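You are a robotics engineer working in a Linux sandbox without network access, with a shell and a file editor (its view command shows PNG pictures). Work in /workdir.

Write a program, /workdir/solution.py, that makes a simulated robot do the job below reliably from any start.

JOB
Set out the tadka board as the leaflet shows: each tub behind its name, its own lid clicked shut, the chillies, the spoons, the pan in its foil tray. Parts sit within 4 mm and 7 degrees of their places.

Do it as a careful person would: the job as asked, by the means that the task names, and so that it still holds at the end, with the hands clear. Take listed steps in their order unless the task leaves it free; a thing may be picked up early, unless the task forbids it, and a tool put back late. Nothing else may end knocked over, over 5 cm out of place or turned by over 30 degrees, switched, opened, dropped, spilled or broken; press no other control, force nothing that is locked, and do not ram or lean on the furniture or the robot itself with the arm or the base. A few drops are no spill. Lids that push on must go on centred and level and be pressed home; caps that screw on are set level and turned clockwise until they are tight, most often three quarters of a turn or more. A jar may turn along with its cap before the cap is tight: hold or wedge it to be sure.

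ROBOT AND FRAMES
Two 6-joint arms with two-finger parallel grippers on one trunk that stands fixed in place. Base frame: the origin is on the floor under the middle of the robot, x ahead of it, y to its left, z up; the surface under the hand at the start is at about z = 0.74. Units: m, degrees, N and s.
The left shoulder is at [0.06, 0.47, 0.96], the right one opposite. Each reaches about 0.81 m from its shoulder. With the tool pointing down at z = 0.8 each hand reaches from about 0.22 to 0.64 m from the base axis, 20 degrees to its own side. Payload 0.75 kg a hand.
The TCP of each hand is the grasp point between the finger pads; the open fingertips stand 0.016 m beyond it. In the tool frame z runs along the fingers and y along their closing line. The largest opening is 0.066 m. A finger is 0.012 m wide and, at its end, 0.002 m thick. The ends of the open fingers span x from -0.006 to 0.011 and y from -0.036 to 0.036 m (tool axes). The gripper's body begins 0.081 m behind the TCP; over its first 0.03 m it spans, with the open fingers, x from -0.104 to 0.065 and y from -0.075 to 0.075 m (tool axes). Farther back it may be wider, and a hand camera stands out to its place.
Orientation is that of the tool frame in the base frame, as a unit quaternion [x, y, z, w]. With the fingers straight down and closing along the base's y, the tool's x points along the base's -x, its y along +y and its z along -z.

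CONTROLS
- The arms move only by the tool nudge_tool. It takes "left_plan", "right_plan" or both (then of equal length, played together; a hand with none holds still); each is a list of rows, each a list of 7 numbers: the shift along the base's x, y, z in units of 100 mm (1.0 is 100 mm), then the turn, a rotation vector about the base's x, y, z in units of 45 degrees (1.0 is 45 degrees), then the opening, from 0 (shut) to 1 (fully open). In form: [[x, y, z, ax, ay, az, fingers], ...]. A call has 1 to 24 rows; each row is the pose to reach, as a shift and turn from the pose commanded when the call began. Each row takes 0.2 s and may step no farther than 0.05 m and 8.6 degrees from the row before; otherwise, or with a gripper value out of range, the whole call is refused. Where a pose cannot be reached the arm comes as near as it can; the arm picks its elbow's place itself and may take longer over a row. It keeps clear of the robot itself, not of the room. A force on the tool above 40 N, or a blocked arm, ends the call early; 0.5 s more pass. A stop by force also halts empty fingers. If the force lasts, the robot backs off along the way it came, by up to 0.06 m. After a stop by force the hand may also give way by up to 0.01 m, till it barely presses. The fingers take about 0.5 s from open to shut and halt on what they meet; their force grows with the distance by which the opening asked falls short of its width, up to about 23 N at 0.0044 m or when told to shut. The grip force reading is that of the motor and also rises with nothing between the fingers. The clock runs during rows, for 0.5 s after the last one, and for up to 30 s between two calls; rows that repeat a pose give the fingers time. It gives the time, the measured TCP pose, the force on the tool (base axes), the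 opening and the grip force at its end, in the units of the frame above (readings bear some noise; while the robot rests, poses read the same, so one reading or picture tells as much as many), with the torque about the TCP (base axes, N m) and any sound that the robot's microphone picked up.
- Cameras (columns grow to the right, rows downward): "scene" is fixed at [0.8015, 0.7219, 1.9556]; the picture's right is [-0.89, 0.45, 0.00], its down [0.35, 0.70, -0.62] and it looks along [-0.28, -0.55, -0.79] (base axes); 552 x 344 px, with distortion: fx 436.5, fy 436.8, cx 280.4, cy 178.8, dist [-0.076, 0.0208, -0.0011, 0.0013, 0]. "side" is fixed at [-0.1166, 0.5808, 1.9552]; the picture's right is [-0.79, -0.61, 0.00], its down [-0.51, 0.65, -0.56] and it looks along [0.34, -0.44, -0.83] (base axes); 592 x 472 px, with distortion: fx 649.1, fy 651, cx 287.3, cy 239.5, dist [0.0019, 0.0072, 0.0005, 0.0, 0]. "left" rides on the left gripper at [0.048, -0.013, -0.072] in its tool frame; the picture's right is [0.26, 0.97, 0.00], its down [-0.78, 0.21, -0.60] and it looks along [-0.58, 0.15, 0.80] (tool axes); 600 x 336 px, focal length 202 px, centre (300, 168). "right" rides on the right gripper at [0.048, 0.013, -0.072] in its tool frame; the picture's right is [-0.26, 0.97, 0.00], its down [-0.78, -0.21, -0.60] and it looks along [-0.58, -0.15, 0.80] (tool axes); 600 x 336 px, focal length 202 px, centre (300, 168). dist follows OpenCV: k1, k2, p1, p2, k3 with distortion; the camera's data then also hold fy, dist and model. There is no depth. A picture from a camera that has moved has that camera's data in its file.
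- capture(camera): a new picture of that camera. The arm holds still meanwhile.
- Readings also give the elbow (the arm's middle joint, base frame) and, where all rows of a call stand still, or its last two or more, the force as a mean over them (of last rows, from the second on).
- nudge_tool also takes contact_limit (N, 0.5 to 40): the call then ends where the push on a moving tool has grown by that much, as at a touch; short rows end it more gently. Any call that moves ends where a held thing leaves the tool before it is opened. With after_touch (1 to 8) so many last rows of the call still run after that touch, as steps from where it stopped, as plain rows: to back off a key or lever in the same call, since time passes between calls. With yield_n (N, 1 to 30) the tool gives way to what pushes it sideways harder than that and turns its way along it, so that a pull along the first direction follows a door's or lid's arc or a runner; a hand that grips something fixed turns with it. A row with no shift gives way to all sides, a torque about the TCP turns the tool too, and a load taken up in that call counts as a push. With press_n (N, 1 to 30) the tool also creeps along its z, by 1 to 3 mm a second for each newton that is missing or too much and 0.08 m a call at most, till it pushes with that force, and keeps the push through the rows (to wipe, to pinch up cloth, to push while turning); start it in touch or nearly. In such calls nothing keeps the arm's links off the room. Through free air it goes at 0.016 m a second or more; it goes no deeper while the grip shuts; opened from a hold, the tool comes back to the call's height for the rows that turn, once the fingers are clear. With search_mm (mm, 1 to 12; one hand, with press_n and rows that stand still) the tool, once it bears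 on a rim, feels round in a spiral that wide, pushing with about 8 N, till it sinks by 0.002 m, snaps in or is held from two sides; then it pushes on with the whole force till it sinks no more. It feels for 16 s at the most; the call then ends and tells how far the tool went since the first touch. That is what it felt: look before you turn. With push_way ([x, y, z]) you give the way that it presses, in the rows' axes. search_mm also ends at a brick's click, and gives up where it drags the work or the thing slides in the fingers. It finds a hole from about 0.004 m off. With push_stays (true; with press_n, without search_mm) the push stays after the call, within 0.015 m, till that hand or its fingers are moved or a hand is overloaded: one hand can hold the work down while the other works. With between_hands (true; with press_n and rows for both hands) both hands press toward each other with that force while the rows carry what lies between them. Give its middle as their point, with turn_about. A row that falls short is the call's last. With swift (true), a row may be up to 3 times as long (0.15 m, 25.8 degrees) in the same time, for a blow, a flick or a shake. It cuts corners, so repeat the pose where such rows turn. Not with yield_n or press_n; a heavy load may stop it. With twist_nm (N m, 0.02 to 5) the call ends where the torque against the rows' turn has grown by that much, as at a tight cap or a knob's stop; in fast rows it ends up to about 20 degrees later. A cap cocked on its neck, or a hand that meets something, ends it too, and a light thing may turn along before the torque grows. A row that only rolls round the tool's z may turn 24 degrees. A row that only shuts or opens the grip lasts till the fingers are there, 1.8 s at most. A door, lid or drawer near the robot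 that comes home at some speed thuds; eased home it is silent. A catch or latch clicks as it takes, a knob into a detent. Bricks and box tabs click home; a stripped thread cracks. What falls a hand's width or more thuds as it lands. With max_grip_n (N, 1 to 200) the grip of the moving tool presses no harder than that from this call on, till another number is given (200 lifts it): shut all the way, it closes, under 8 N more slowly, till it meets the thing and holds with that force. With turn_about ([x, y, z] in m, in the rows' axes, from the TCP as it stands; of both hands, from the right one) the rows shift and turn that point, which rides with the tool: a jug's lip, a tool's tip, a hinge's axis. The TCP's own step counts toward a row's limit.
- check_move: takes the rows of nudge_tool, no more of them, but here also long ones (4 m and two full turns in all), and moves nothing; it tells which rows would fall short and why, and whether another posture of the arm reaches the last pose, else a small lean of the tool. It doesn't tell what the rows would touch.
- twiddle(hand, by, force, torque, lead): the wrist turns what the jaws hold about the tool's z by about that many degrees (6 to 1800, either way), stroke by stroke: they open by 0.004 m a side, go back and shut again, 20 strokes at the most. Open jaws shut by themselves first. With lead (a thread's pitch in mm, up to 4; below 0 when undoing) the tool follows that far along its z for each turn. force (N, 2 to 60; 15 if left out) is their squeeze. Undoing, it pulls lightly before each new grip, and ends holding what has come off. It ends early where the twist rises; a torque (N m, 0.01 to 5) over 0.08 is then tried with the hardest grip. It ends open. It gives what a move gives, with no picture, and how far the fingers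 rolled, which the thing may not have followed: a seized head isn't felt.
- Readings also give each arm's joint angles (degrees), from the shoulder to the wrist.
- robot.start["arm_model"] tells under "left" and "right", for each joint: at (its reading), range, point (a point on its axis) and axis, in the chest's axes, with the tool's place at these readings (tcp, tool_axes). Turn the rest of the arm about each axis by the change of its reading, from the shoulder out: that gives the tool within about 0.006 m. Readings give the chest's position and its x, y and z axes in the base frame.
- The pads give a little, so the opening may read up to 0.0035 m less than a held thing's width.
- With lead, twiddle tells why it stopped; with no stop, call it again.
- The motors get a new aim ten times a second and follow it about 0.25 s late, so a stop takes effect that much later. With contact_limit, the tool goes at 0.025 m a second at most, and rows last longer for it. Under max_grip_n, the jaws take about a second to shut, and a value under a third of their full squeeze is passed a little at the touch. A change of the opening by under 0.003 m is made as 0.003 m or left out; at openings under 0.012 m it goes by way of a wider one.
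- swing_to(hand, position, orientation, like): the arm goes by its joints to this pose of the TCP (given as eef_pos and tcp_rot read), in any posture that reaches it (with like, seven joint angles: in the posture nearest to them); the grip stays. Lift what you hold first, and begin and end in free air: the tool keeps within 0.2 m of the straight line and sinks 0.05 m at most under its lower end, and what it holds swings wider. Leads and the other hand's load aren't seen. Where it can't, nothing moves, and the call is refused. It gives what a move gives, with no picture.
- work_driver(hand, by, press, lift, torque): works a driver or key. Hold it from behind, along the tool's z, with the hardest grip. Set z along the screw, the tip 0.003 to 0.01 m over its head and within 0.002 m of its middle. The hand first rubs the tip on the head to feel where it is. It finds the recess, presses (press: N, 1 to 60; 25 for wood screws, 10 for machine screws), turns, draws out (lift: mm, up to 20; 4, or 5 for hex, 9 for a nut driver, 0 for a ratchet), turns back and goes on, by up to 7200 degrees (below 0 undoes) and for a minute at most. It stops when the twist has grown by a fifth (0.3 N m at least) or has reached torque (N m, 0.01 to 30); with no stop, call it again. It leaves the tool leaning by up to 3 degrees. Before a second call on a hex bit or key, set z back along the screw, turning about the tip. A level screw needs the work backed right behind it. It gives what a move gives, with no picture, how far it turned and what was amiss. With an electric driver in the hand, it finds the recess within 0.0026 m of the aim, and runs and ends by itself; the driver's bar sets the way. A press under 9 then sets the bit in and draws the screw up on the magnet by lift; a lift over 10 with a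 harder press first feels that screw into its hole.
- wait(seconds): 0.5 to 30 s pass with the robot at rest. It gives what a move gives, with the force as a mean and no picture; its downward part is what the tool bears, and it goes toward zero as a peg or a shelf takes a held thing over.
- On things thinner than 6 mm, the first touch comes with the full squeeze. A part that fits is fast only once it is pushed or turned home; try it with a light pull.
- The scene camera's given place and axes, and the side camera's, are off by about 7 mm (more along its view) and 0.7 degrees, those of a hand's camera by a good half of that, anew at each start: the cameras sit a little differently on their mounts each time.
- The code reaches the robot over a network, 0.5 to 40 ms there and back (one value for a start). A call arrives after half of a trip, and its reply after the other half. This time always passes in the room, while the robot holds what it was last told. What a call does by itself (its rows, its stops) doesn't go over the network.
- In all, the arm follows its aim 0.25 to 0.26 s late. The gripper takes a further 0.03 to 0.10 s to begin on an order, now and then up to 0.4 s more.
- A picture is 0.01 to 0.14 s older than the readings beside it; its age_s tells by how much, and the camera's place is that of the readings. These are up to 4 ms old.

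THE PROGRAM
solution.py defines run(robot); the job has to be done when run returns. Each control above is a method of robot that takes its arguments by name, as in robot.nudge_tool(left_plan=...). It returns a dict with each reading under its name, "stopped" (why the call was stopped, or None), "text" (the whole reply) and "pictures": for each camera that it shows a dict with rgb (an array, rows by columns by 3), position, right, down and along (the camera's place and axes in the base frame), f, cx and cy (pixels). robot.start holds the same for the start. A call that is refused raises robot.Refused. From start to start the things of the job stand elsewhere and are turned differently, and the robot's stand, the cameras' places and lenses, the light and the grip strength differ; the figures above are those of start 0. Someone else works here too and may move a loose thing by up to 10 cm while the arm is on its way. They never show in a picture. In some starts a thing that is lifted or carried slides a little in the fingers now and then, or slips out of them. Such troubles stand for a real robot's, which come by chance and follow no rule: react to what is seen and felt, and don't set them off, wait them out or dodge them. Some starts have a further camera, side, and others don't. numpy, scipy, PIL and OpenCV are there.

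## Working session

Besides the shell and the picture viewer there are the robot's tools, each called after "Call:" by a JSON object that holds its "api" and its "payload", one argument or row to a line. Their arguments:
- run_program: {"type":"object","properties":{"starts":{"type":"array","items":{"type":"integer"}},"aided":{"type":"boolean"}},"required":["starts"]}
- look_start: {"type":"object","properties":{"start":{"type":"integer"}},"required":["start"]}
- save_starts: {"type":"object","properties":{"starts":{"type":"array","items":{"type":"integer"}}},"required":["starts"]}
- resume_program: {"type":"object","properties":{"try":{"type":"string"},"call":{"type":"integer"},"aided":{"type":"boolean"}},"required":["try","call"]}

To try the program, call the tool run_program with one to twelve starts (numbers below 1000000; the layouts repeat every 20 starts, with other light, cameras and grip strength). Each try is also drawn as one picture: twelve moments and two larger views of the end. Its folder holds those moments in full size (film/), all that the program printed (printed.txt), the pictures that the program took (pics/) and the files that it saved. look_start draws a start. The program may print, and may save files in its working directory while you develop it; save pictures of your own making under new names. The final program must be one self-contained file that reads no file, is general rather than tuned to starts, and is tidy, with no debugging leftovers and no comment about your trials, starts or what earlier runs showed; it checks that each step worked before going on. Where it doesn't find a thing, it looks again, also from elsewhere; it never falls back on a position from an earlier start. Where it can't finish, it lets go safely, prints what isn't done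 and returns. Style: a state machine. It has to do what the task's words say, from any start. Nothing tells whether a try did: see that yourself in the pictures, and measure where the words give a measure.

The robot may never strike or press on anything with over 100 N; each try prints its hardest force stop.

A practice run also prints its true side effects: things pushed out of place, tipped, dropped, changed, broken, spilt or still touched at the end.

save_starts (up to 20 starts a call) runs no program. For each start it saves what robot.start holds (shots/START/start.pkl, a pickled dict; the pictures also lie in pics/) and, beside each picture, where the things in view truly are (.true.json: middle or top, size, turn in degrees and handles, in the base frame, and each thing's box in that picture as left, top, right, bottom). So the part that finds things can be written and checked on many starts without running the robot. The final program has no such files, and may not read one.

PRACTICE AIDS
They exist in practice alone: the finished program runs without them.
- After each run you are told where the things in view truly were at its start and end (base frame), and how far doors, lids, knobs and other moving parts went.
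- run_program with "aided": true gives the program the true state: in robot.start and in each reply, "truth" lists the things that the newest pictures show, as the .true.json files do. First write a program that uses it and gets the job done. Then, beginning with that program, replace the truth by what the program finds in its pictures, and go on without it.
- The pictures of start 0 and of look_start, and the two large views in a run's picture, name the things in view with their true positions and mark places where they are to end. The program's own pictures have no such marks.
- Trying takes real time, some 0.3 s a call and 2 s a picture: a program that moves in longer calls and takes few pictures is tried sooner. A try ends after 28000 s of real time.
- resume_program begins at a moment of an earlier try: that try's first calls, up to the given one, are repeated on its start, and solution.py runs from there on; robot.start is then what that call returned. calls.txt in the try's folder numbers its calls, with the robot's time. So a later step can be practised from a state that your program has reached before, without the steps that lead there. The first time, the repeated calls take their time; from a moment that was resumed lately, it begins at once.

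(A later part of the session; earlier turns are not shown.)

View /workdir/view/a.png

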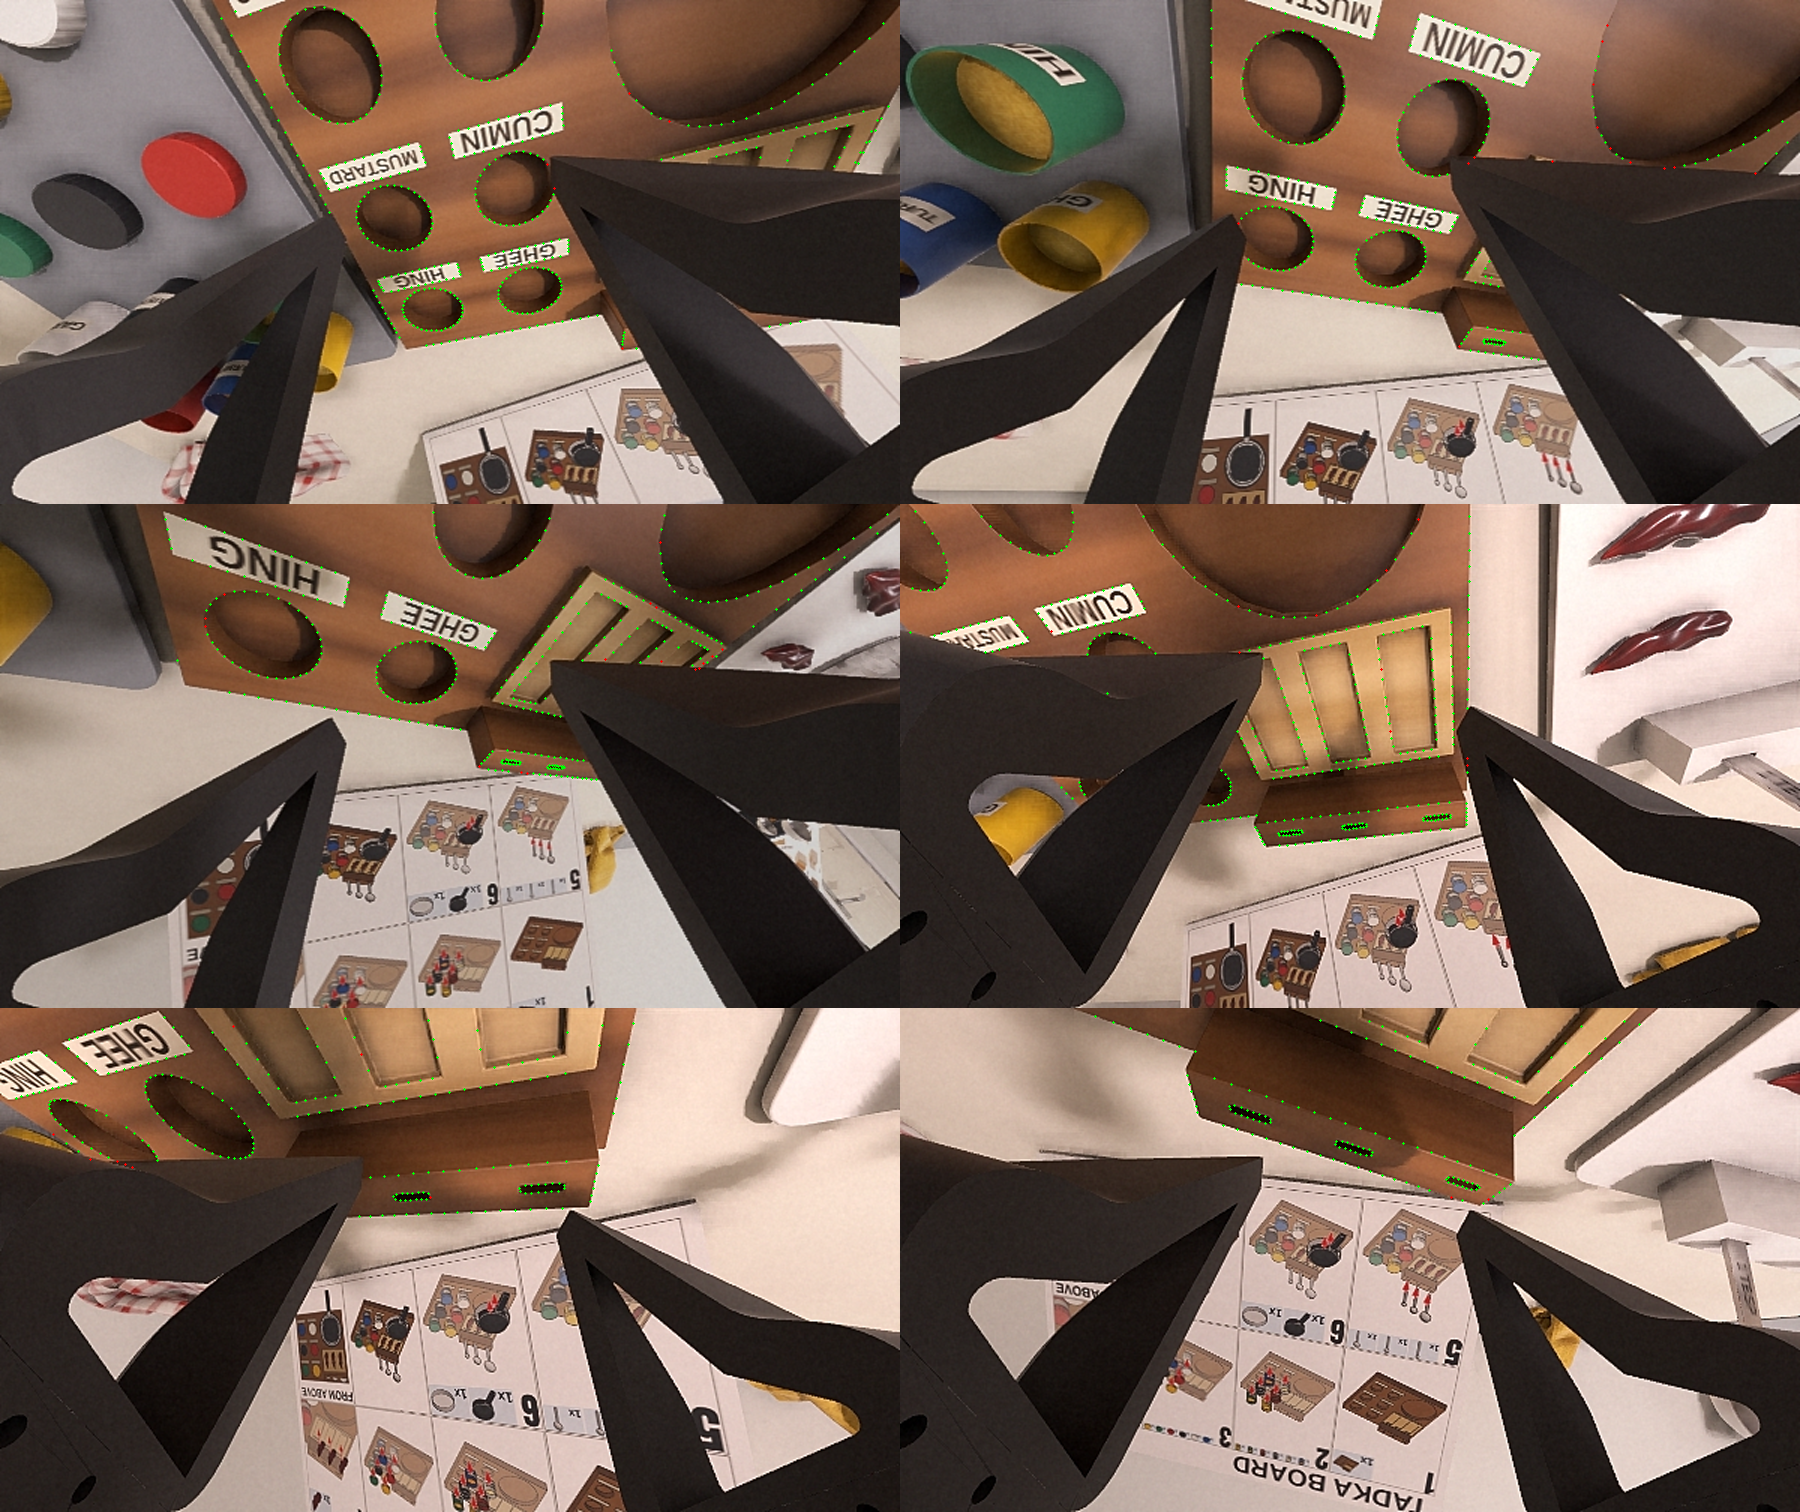

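```bash
cd /workdir
cat > dev/harness.py <<'E'
import pickle, time, numpy as np
class Rec:
    """logs calls and replies; pictures are stored by the runner itself"""
    def __init__(s,robot):
        s._r=robot; s.start=robot.start; s.Refused=robot.Refused; s.log=[('start',{},s.strip(robot.start))]
    def strip(s,r):
        r=dict(r); r['pictures']={k:{a:b for a,b in v.items() if a!='rgb'} for k,v in r.get('pictures',{}).items()}; return r
    def __getattr__(s,n):
        f=getattr(s._r,n)
        def call(**k):
            r=f(**k); s.log.append((n,k,s.strip(r))); return r
        return call
    def dump(s): pickle.dump(s.log,open('log.pkl','wb'))
E
cat > dev/k.py <<'E'
import numpy as np
from scipy.spatial.transform import Rotation as Rot
def ry(a): c,s=np.cos(a),np.sin(a); return np.array([[c,0,s],[0,1,0],[-s,0,c]])
def rz(a): c,s=np.cos(a),np.sin(a); return np.array([[c,-s,0],[s,c,0],[0,0,1]])
SH={'left':np.array([.06,.47,.96]),'right':np.array([.06,-.47,.96])}
UP=np.array([.0595,0,.3]); LU=np.linalg.norm(UP); AU=np.arctan2(.0595,.3)
def fk(h,q,jac=False):
    R1=rz(q[0]); R2=R1@ry(q[1]); e=SH[h]+R2@UP; R3=R2@ry(q[2]); w=e+R3[:,2]*.3; R4=R3@rz(q[3]); R5=R4@ry(q[4]); R=R5@rz(q[5]); p=w+R[:,2]*.1998
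    if not jac: return p,R
    ax=np.array([R1[:,2],R1[:,1],R1[:,1],R3[:,2],R4[:,1],R[:,2]]); pt=np.array([SH[h],SH[h],e,w,w,w])
    return p,R,np.vstack([np.cross(ax,p-pt).T,ax.T])
def ik(h,p,R):
    w=p-R[:,2]*.1998-SH[h]; q0=np.arctan2(w[1],w[0]); r=np.hypot(w[0],w[1]); d=np.linalg.norm(w)
    b=np.arccos(np.clip((d*d-LU*LU-.09)/(.6*LU),-1,1)); a=np.arctan2(r,w[2])-np.arctan2(.3*np.sin(b),LU+.3*np.cos(b))
    q1=a-AU; q2=b+AU; M=(rz(q0)@ry(q1+q2)).T@R
    return np.array([q0,q1,q2,np.arctan2(M[1,2],M[0,2]),np.arccos(np.clip(M[2,2],-1,1)),np.arctan2(M[2,1],-M[2,0])])
def tool(az,lean): return rz(np.radians(az))@ry(np.radians(180-lean))
def readq(h,r):
    q=np.radians(np.array(r[h+'_joint angles'])[[0,1,3,4,5,6]]); 
    if h=='left': q[[0,3,5]]*=-1
    return q
E
cat > solution.py <<'E'
import sys; sys.path.insert(0,'/workdir/dev')
from harness import *; from k import *
class A:
    def __init__(s,robot):
        s.r=robot; s.c={h:(np.array(robot.start[h+'_eef_pos']),Rot.from_quat(robot.start[h+'_tcp_rot']).as_matrix()) for h in SH}
    def go(s,h,p,R,g=1.0,step=0.03,hold=0):
        p=np.array(p,float)
        p0,R0=s.c[h]; d=p-p0; w=Rot.from_matrix(R@R0.T).as_rotvec(degrees=True)
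        n=int(max(1,np.ceil(np.linalg.norm(d)/step),np.ceil(np.linalg.norm(w)/8.3)))
        rows=[[float(x) for x in [*(d*10*k/n),*(w/45*k/n),g]] for k in range(1,n+1)]
        rows+=[rows[-1]]*hold
        r=s.r.nudge_tool(**{h+'_plan':rows}); s.c[h]=(p,R); return r
def run(robot):
    robot=Rec(robot); a=A(robot); rng=np.random.default_rng(int(robot.start['left_eef_pos'][0]*1e4))
    b=np.array(robot.start['truth'][0]['centre'][:2])
    for h,o,sg in(('right','left',1),('left','right',-1)):
        a.go(o,[0.30,0.38*sg,1.05],tool(-20*sg,0))
        for (dx,dy,z,az,l) in [(0.0,-0.05,0.88,40,30),(-0.08,-0.12,0.90,30,0)]:
            p0=np.array([b[0]+dx,b[1]+dy*sg,z]); R0=tool(az*sg,l)
            a.go(h,p0,R0); robot.capture(camera=h)
            p=p0.copy()
            for k in range(22):
                amp=rng.choice([0.003,0.008,0.02]); p=p0+(p-p0)*.8+rng.normal(size=3)*amp*.6
                a.go(h,p,Rot.from_rotvec(rng.normal(size=3)*amp*2).as_matrix()@R0,hold=int(rng.choice([0,0,2]))); robot.capture(camera=h)
                if k%7==3: robot.wait(seconds=1)
        for k in range(14):
            while True:
                p=np.array([b[0]+rng.uniform(-.12,.05),b[1]+rng.uniform(-.14,.02)*sg,rng.uniform(.86,.96)]); R=tool(rng.uniform(-30,90)*sg,rng.uniform(0,35)); q=ik(h,p,R)
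                if np.degrees(q[1])<62 and np.degrees(q[2])>35: break
            a.go(h,p,R); robot.capture(camera=h)
    robot.dump()
E
```

```text
(no output)
```

Call:
{"api": "run_program", "payload": {
  "starts": [20,44],
  "aided": true
}}

```text
start 20: the program ran to its end; ended at 157 s after 254 calls; force stops 0; side effects: none; picture: runs/006_start20/film.png
truly, at the start (base frame, m): tadka board middle [0.444, -0.033, 0.771], turned -92.0 degrees; ghee tub middle [0.54, -0.243, 0.773], turned -62.0 degrees; hing tub middle [0.477, -0.245, 0.773], turned -90.0 degrees; cumin tub middle [0.56, -0.391, 0.773], turned 8.0 degrees; mustard tub middle [0.477, -0.325, 0.773], turned -90.0 degrees; garlic tub middle [0.477, -0.405, 0.773], turned -90.0 degrees; turmeric tub middle [0.557, -0.325, 0.773], turned -90.0 degrees; large ghee spoon middle [0.573, 0.24, 0.818], turned -85.0 degrees; medium cumin spoon middle [0.561, 0.343, 0.811], turned -85.0 degrees; small hing spoon middle [0.563, 0.291, 0.806], turned -85.0 degrees; foil drip tray middle [0.455, 0.338, 0.762], turned -85.0 degrees; black tadka pan middle [0.333, 0.282, 0.77], turned -77.0 degrees; whole chilli middle [0.401, 0.198, 0.755], turned -94.0 degrees; whole chilli middle [0.453, 0.202, 0.755], turned -85.0 degrees; whole chilli middle [0.505, 0.207, 0.755], turned -76.0 degrees; yellow lid middle [0.317, -0.325, 0.755], turned 90.0 degrees
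truly, at the end (base frame, m): tadka board middle [0.444, -0.033, 0.771], turned -92.0 degrees; ghee tub middle [0.54, -0.243, 0.773], turned -62.0 degrees; hing tub middle [0.477, -0.245, 0.773], turned -90.0 degrees; cumin tub middle [0.56, -0.391, 0.773], turned 8.0 degrees; mustard tub middle [0.477, -0.325, 0.773], turned -90.0 degrees; garlic tub middle [0.477, -0.405, 0.773], turned -90.0 degrees; turmeric tub middle [0.557, -0.325, 0.773], turned -90.0 degrees; large ghee spoon middle [0.573, 0.24, 0.818], turned -85.0 degrees; medium cumin spoon middle [0.561, 0.343, 0.811], turned -85.0 degrees; small hing spoon middle [0.563, 0.291, 0.806], turned -85.0 degrees; foil drip tray middle [0.455, 0.338, 0.762], turned -85.0 degrees; black tadka pan middle [0.333, 0.282, 0.77], turned -77.0 degrees; whole chilli middle [0.401, 0.198, 0.755], turned -94.0 degrees; whole chilli middle [0.453, 0.202, 0.755], turned -85.0 degrees; whole chilli middle [0.505, 0.207, 0.755], turned -76.0 degrees; yellow lid middle [0.317, -0.325, 0.755], turned 90.0 degrees

start 44: the program ran to its end; ended at 165 s after 254 calls; force stops 0; side effects: none; picture: runs/006_start44/film.png
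truly, at the start (base frame, m): tadka board middle [0.483, -0.023, 0.771], turned -88.0 degrees; ghee tub middle [0.545, -0.25, 0.773], turned -92.0 degrees; hing tub middle [0.465, -0.248, 0.773], turned -92.0 degrees; cumin tub middle [0.54, -0.41, 0.773], turned -92.0 degrees; mustard tub middle [0.454, -0.319, 0.773], turned -154.0 degrees; garlic tub middle [0.461, -0.407, 0.773], turned -92.0 degrees; turmeric tub middle [0.543, -0.33, 0.773], turned -92.0 degrees; large ghee spoon middle [0.563, 0.216, 0.818], turned -93.0 degrees; medium cumin spoon middle [0.566, 0.32, 0.811], turned -93.0 degrees; small hing spoon middle [0.561, 0.268, 0.806], turned -93.0 degrees; foil drip tray middle [0.461, 0.33, 0.762], turned -93.0 degrees; black tadka pan middle [0.332, 0.292, 0.77], turned -85.0 degrees; whole chilli middle [0.387, 0.199, 0.755], turned -102.0 degrees; whole chilli middle [0.439, 0.196, 0.755], turned -93.0 degrees; whole chilli middle [0.492, 0.193, 0.755], turned -84.0 degrees; yellow lid middle [0.303, -0.323, 0.755], turned 88.0 degrees
truly, at the end (base frame, m): tadka board middle [0.548, -0.042, 0.771], turned -88.0 degrees; ghee tub middle [0.545, -0.25, 0.773], turned -92.0 degrees; hing tub middle [0.465, -0.248, 0.773], turned -92.0 degrees; cumin tub middle [0.54, -0.41, 0.773], turned -92.0 degrees; mustard tub middle [0.454, -0.319, 0.773], turned -154.0 degrees; garlic tub middle [0.461, -0.407, 0.773], turned -92.0 degrees; turmeric tub middle [0.543, -0.33, 0.773], turned -92.0 degrees; large ghee spoon middle [0.563, 0.216, 0.818], turned -93.0 degrees; medium cumin spoon middle [0.566, 0.32, 0.811], turned -93.0 degrees; small hing spoon middle [0.561, 0.268, 0.806], turned -93.0 degrees; foil drip tray middle [0.461, 0.33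, 0.762], turned -93.0 degrees; black tadka pan middle [0.332, 0.292, 0.77], turned -85.0 degrees; whole chilli middle [0.387, 0.199, 0.755], turned -102.0 degrees; whole chilli middle [0.439, 0.196, 0.755], turned -93.0 degrees; whole chilli middle [0.492, 0.193, 0.755], turned -84.0 degrees; yellow lid middle [0.303, -0.323, 0.755], turned 88.0 degrees
```

```bash
cd /workdir; cat > dev/fric.py <<'E'
import sys,pickle; sys.path.insert(0,'/workdir/dev')
from k import *
np.set_printoptions(precision=2,suppress=True,linewidth=170)
def seq(run):
    L=pickle.load(open(f'/workdir/runs/{run}/log.pkl','rb')); st=L[0][2]
    c={h:(np.array(st[h+'_eef_pos']),Rot.from_quat(st[h+'_tcp_rot']).as_matrix()) for h in SH}; out={h:[] for h in SH}; last=None; hh=None
    for n,k,r in L[1:]:
        b=r['truth'][0]['centre']
        if last and b!=last: print('board moved',n,r.get('time'),last,b,hh,r.get(hh+'_eef_pos'))
        last=b
        if n=='nudge_tool':
            h=hh=[x for x in SH if x+'_plan' in k][0]; row=np.array(k[h+'_plan'][-1]); c[h]=(c[h][0]+row[:3]/10,Rot.from_rotvec(row[3:6]*45,degrees=True).as_matrix()@c[h][1])
        if n in('nudge_tool','wait'):
            h=hh; p=np.array(r[h+'_eef_pos']); R=Rot.from_quat(r[h+'_tcp_rot']).as_matrix()
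            out[h].append(dict(n=n,qc=np.degrees(ik(h,*c[h])),q=np.degrees(ik(h,p,R)),qr=np.degrees(readq(h,r)),F=np.array(r[h+'_contact_force']),T=np.array(r[h+'_ft_torque']),rows=len(k.get(h+'_plan',[]))))
    return out
if __name__=='__main__':
  import cv2
  ims=[]
  for run in('006_start20','006_start44'):
    o=seq(run)
    for h in SH:
        D=o[h]; qc=np.array([d['qc'] for d in D]); q=np.array([d['q'] for d in D]); qr=np.array([d['qr'] for d in D])
        print(run,h,'ik-read',(q-qr).mean(0),(q-qr).std(0)); 
        print('  wait drift',np.array([abs(D[i]['qr']-D[i-1]['qr']).max() for i in range(len(D)) if D[i]['n']=='wait']))
        row=[]
        for j in range(6):
            im=np.full((240,300,3),255,np.uint8); cv2.line(im,(150,0),(150,240),(200,200,200)); 
            for y in range(-2,3): cv2.line(im,(0,120-y*50),(300,120-y*50),(200,200,200))
            for i in range(1,len(D)):
                dq=qr[i,j]-qr[i-1,j]; cv2.circle(im,(int(150+np.clip(dq,-3.6,3.6)*40),int(120-(qc[i,j]-qr[i,j])*50)),2,(255,0,0) if i<27 else (0,0,255) if i<53 else (0,150,0),-1)
            cv2.putText(im,f'{h} j{j}',(3,12),0,.45,(0,0,0)); row.append(im)
        ims.append(np.hstack(row))
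  cv2.imwrite('/workdir/view/a.png',np.vstack(ims))
E
python3 dev/fric.py
```

```text
006_start20 left ik-read [-0.   -0.01  0.01  0.02 -0.05 -0.06] [0.04 0.04 0.07 0.08 0.07 0.09]
  wait drift [0.2 0.  0.1 0.1 0.2 0.1]
006_start20 right ik-read [ 0.   -0.    0.01  0.01 -0.05  0.04] [0.03 0.04 0.07 0.09 0.07 0.11]
  wait drift [0.5 0.4 0.2 0.1 0.  0.1]
board moved nudge_tool 6.6 [0.483, -0.023, 0.771] [0.548, -0.042, 0.771] right [0.4755, -0.0983, 0.8893]
006_start44 left ik-read [-0.01 -0.02  0.03  0.02 -0.07 -0.06] [0.04 0.04 0.07 0.08 0.08 0.09]
  wait drift [0.1 0.1 0.1 0.2 0.3 0.1]
006_start44 right ik-read [ 0.   -0.02  0.01 -0.01 -0.03  0.06] [0.04 0.04 0.07 0.09 0.08 0.1 ]
  wait drift [0.4 0.  0.4 0.  0.1 0.1]
```

View /workdir/view/a.png

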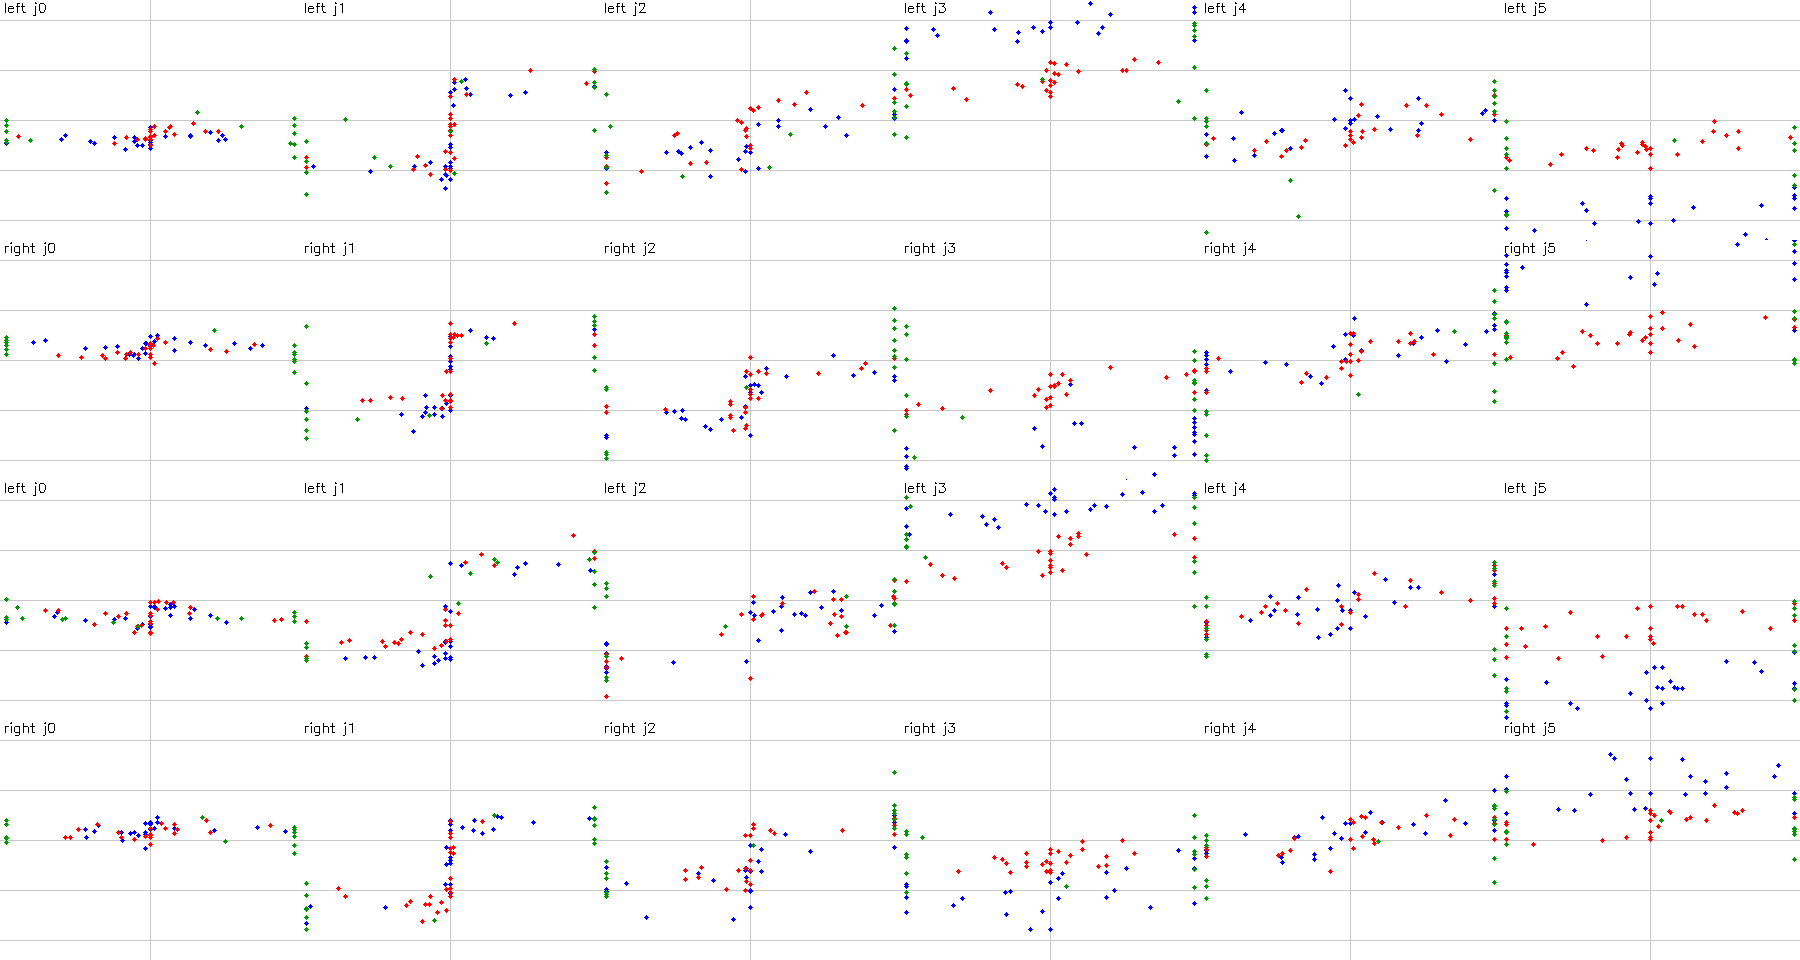

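```bash
cd /workdir; cat > dev/fric2.py <<'E'
import sys,pickle; sys.path.insert(0,'/workdir/dev')
from k import *
from scipy.optimize import least_squares
import cv2
np.set_printoptions(precision=2,suppress=True,linewidth=170)
ims=[]
for run in('006_start20','006_start44'):
  L=pickle.load(open(f'/workdir/runs/{run}/log.pkl','rb')); st=L[0][2]
  for h in SH:
    D=[];dp=np.zeros(3);dR=np.eye(3);act=False
    for n,k,r in L[1:]:
        if n=='nudge_tool':
            act=h+'_plan' in k
            if act: row=np.array(k[h+'_plan'][-1]); dp=dp+row[:3]/10; dR=Rot.from_rotvec(row[3:6]*45,degrees=True).as_matrix()@dR
        if n in('nudge_tool','wait') and act:
            q=ik(h,np.array(r[h+'_eef_pos']),Rot.from_quat(r[h+'_tcp_rot']).as_matrix()); q=(q+readq(h,r))/2
            tau=fk(h,q,True)[2].T@np.r_[r[h+'_contact_force'],r[h+'_ft_torque']]
            D.append((dp,dR,q,tau))
    p0=np.array(st[h+'_eef_pos']); R0=Rot.from_quat(st[h+'_tcp_rot']).as_matrix(); Q=np.array([d[2] for d in D]); T=np.array([d[3] for d in D])
    def lag(x): return np.degrees(np.array([ik(h,p0+x[:3]/1000+d[0],d[1]@Rot.from_rotvec(x[3:6],degrees=True).as_matrix()@R0) for d in D])-Q)
    f=lambda x:np.r_[(lag(x)-T*x[6:12]-x[12:18]).ravel(),x[12:18]*.3]
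    x=least_squares(f,np.zeros(18),loss='soft_l1',f_scale=.1).x
    print(run,h,'cmd0',x[:6],'deg/Nm',x[6:12],'bias',x[12:],'res',f(x)[:-6].reshape(-1,6).std(0), 'tau sd',T.std(0))
    la=lag(x); row=[]
    for j in range(6):
        im=np.full((240,300,3),255,np.uint8); cv2.line(im,(150,0),(150,240),(200,200,200)); 
        for y in range(-2,3): cv2.line(im,(0,120-y*50),(300,120-y*50),(200,200,200))
        for i in range(1,len(D)):
            cv2.circle(im,(int(150+np.clip(np.degrees(Q[i,j]-Q[i-1,j]),-3.6,3.6)*40),int(120-la[i,j]*100)),2,(255,0,0) if i<27 else (0,0,255) if i<53 else (0,150,0),-1)
        cv2.putText(im,f'{h} j{j}',(3,12),0,.45,(0,0,0)); row.append(im)
    ims.append(np.hstack(row))
cv2.imwrite('/workdir/view/a.png',np.vstack(ims))
E
python3 dev/fric2.py
```

```text
006_start20 left cmd0 [-0.61 -1.55  9.12 -1.08 -0.36 -0.12] deg/Nm [-0.03 -0.38 -0.37 -0.24  0.17  0.81] bias [-0.13 -1.13 -0.57 -0.07  0.25  0.  ] res [0.12 0.74 0.3  0.34 0.34 0.31] tau sd [0.33 0.53 1.15 0.1  0.75 0.03]
006_start20 right cmd0 [ 0.24 -0.5   5.07  0.8  -0.26 -0.21] deg/Nm [-0.2  -0.68 -0.43 -0.06  0.29  2.43] bias [-0.15 -0.81 -0.63  0.19  0.28  0.  ] res [0.11 0.64 0.23 0.37 0.32 0.33] tau sd [0.29 0.53 1.09 0.09 0.64 0.03]
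006_start44 left cmd0 [-0.88  0.08  7.7  -1.04 -0.22  0.02] deg/Nm [ 0.03  0.88 -0.31 -1.46  0.14 -0.11] bias [-0.02 -1.52 -0.44 -0.01  0.2   0.  ] res [0.16 0.79 0.34 0.24 0.34 0.33] tau sd [0.29 0.45 1.33 0.08 0.93 0.03]
006_start44 right cmd0 [-0.34 -1.28  7.08  0.47 -0.42 -0.05] deg/Nm [-0.04 -0.68 -0.43 -0.56  0.12  1.92] bias [-0.08 -1.28 -0.09  0.01  0.29  0.  ] res [0.13 0.67 0.28 0.27 0.31 0.28] tau sd [0.29 0.53 1.02 0.07 0.69 0.02]
```

View /workdir/view/a.png

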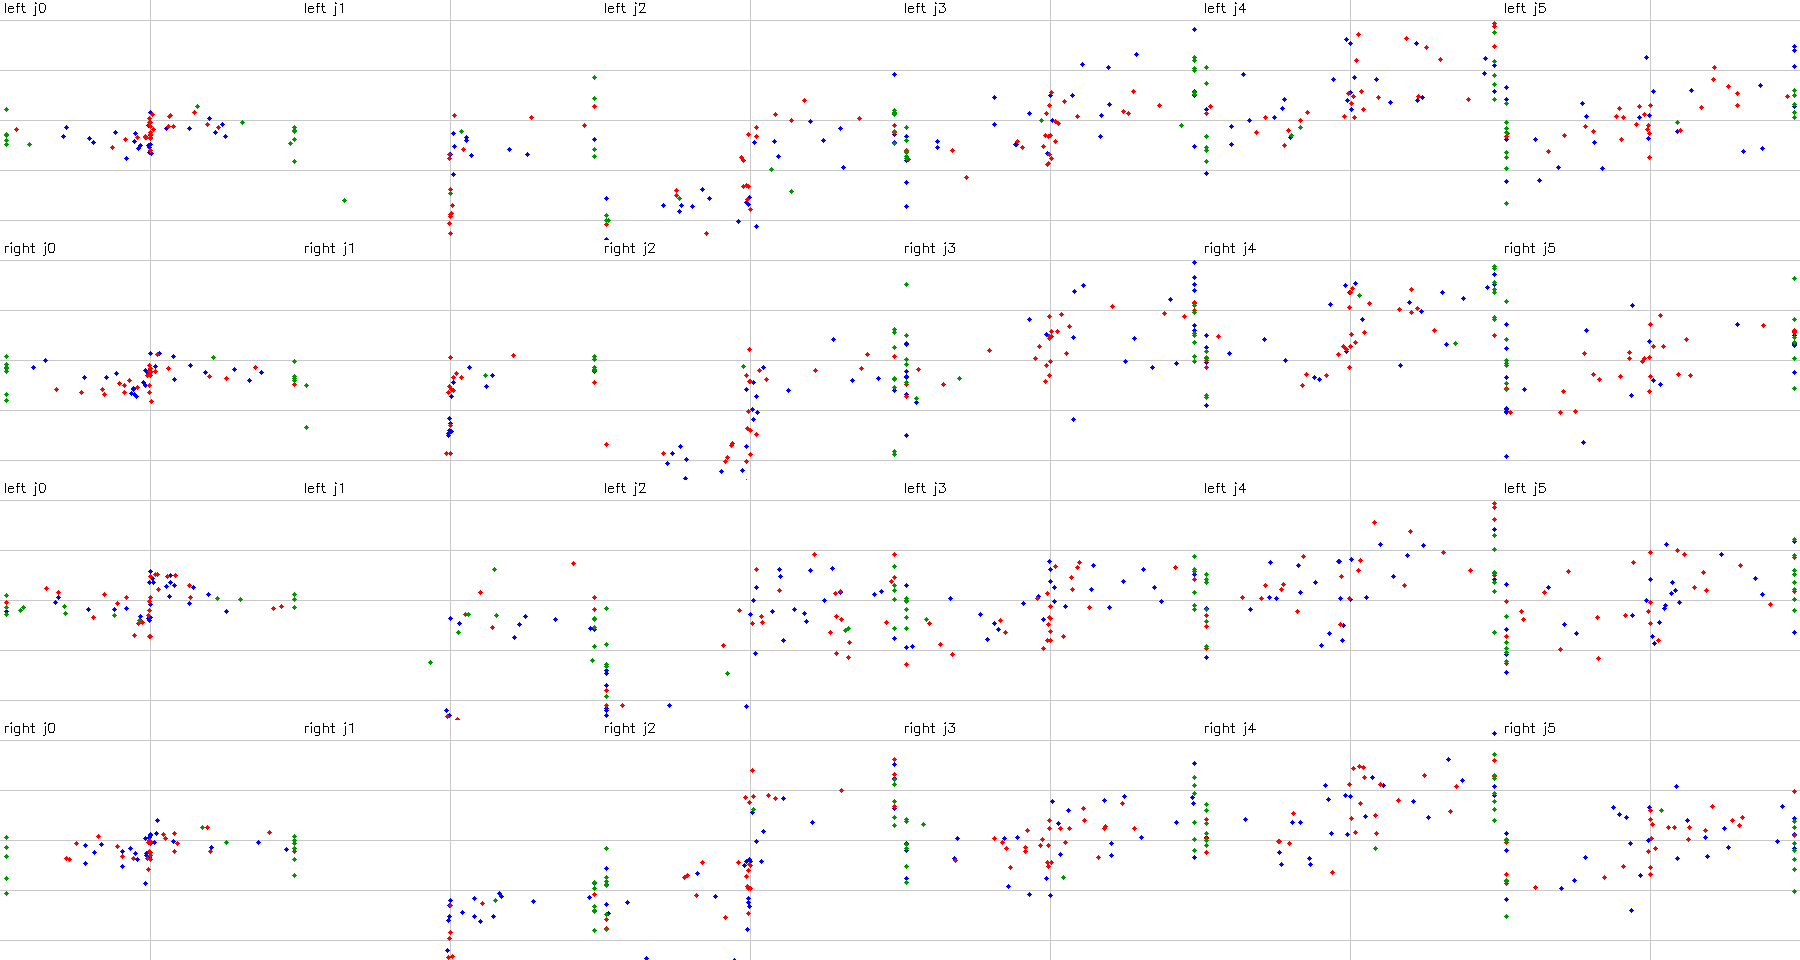

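```bash
cd /workdir
python3 - <<'E'
import sys; sys.path.insert(0,'/workdir/tools')
from rect import *; from mont import *
ims=[]
for s in (6,14,10,12):
    im=rect(load(s)['pictures']['side'],[0.55,0],-90,0.745,0.55,0.0012)[130:730]
    for k in range(-5,6):
        p=int(round((0.55-k*.1)/.0012)); cv2.line(im,(p,0),(p,600),(0,0,255),1); cv2.putText(im,f'{k/10}',(p+2,12),0,0.4,(0,0,255))
    for k in range(2,10):
        p=int(round((1.1-k*.1)/.0012))-130; cv2.line(im,(0,p),(920,p),(0,0,255),1); cv2.putText(im,f'{k/10}',(2,p-2),0,0.4,(0,0,255))
    ims.append(im)
save('a',np.vstack([np.hstack(ims[:2]),np.hstack(ims[2:])]))
E
```

```text
(no output)
```

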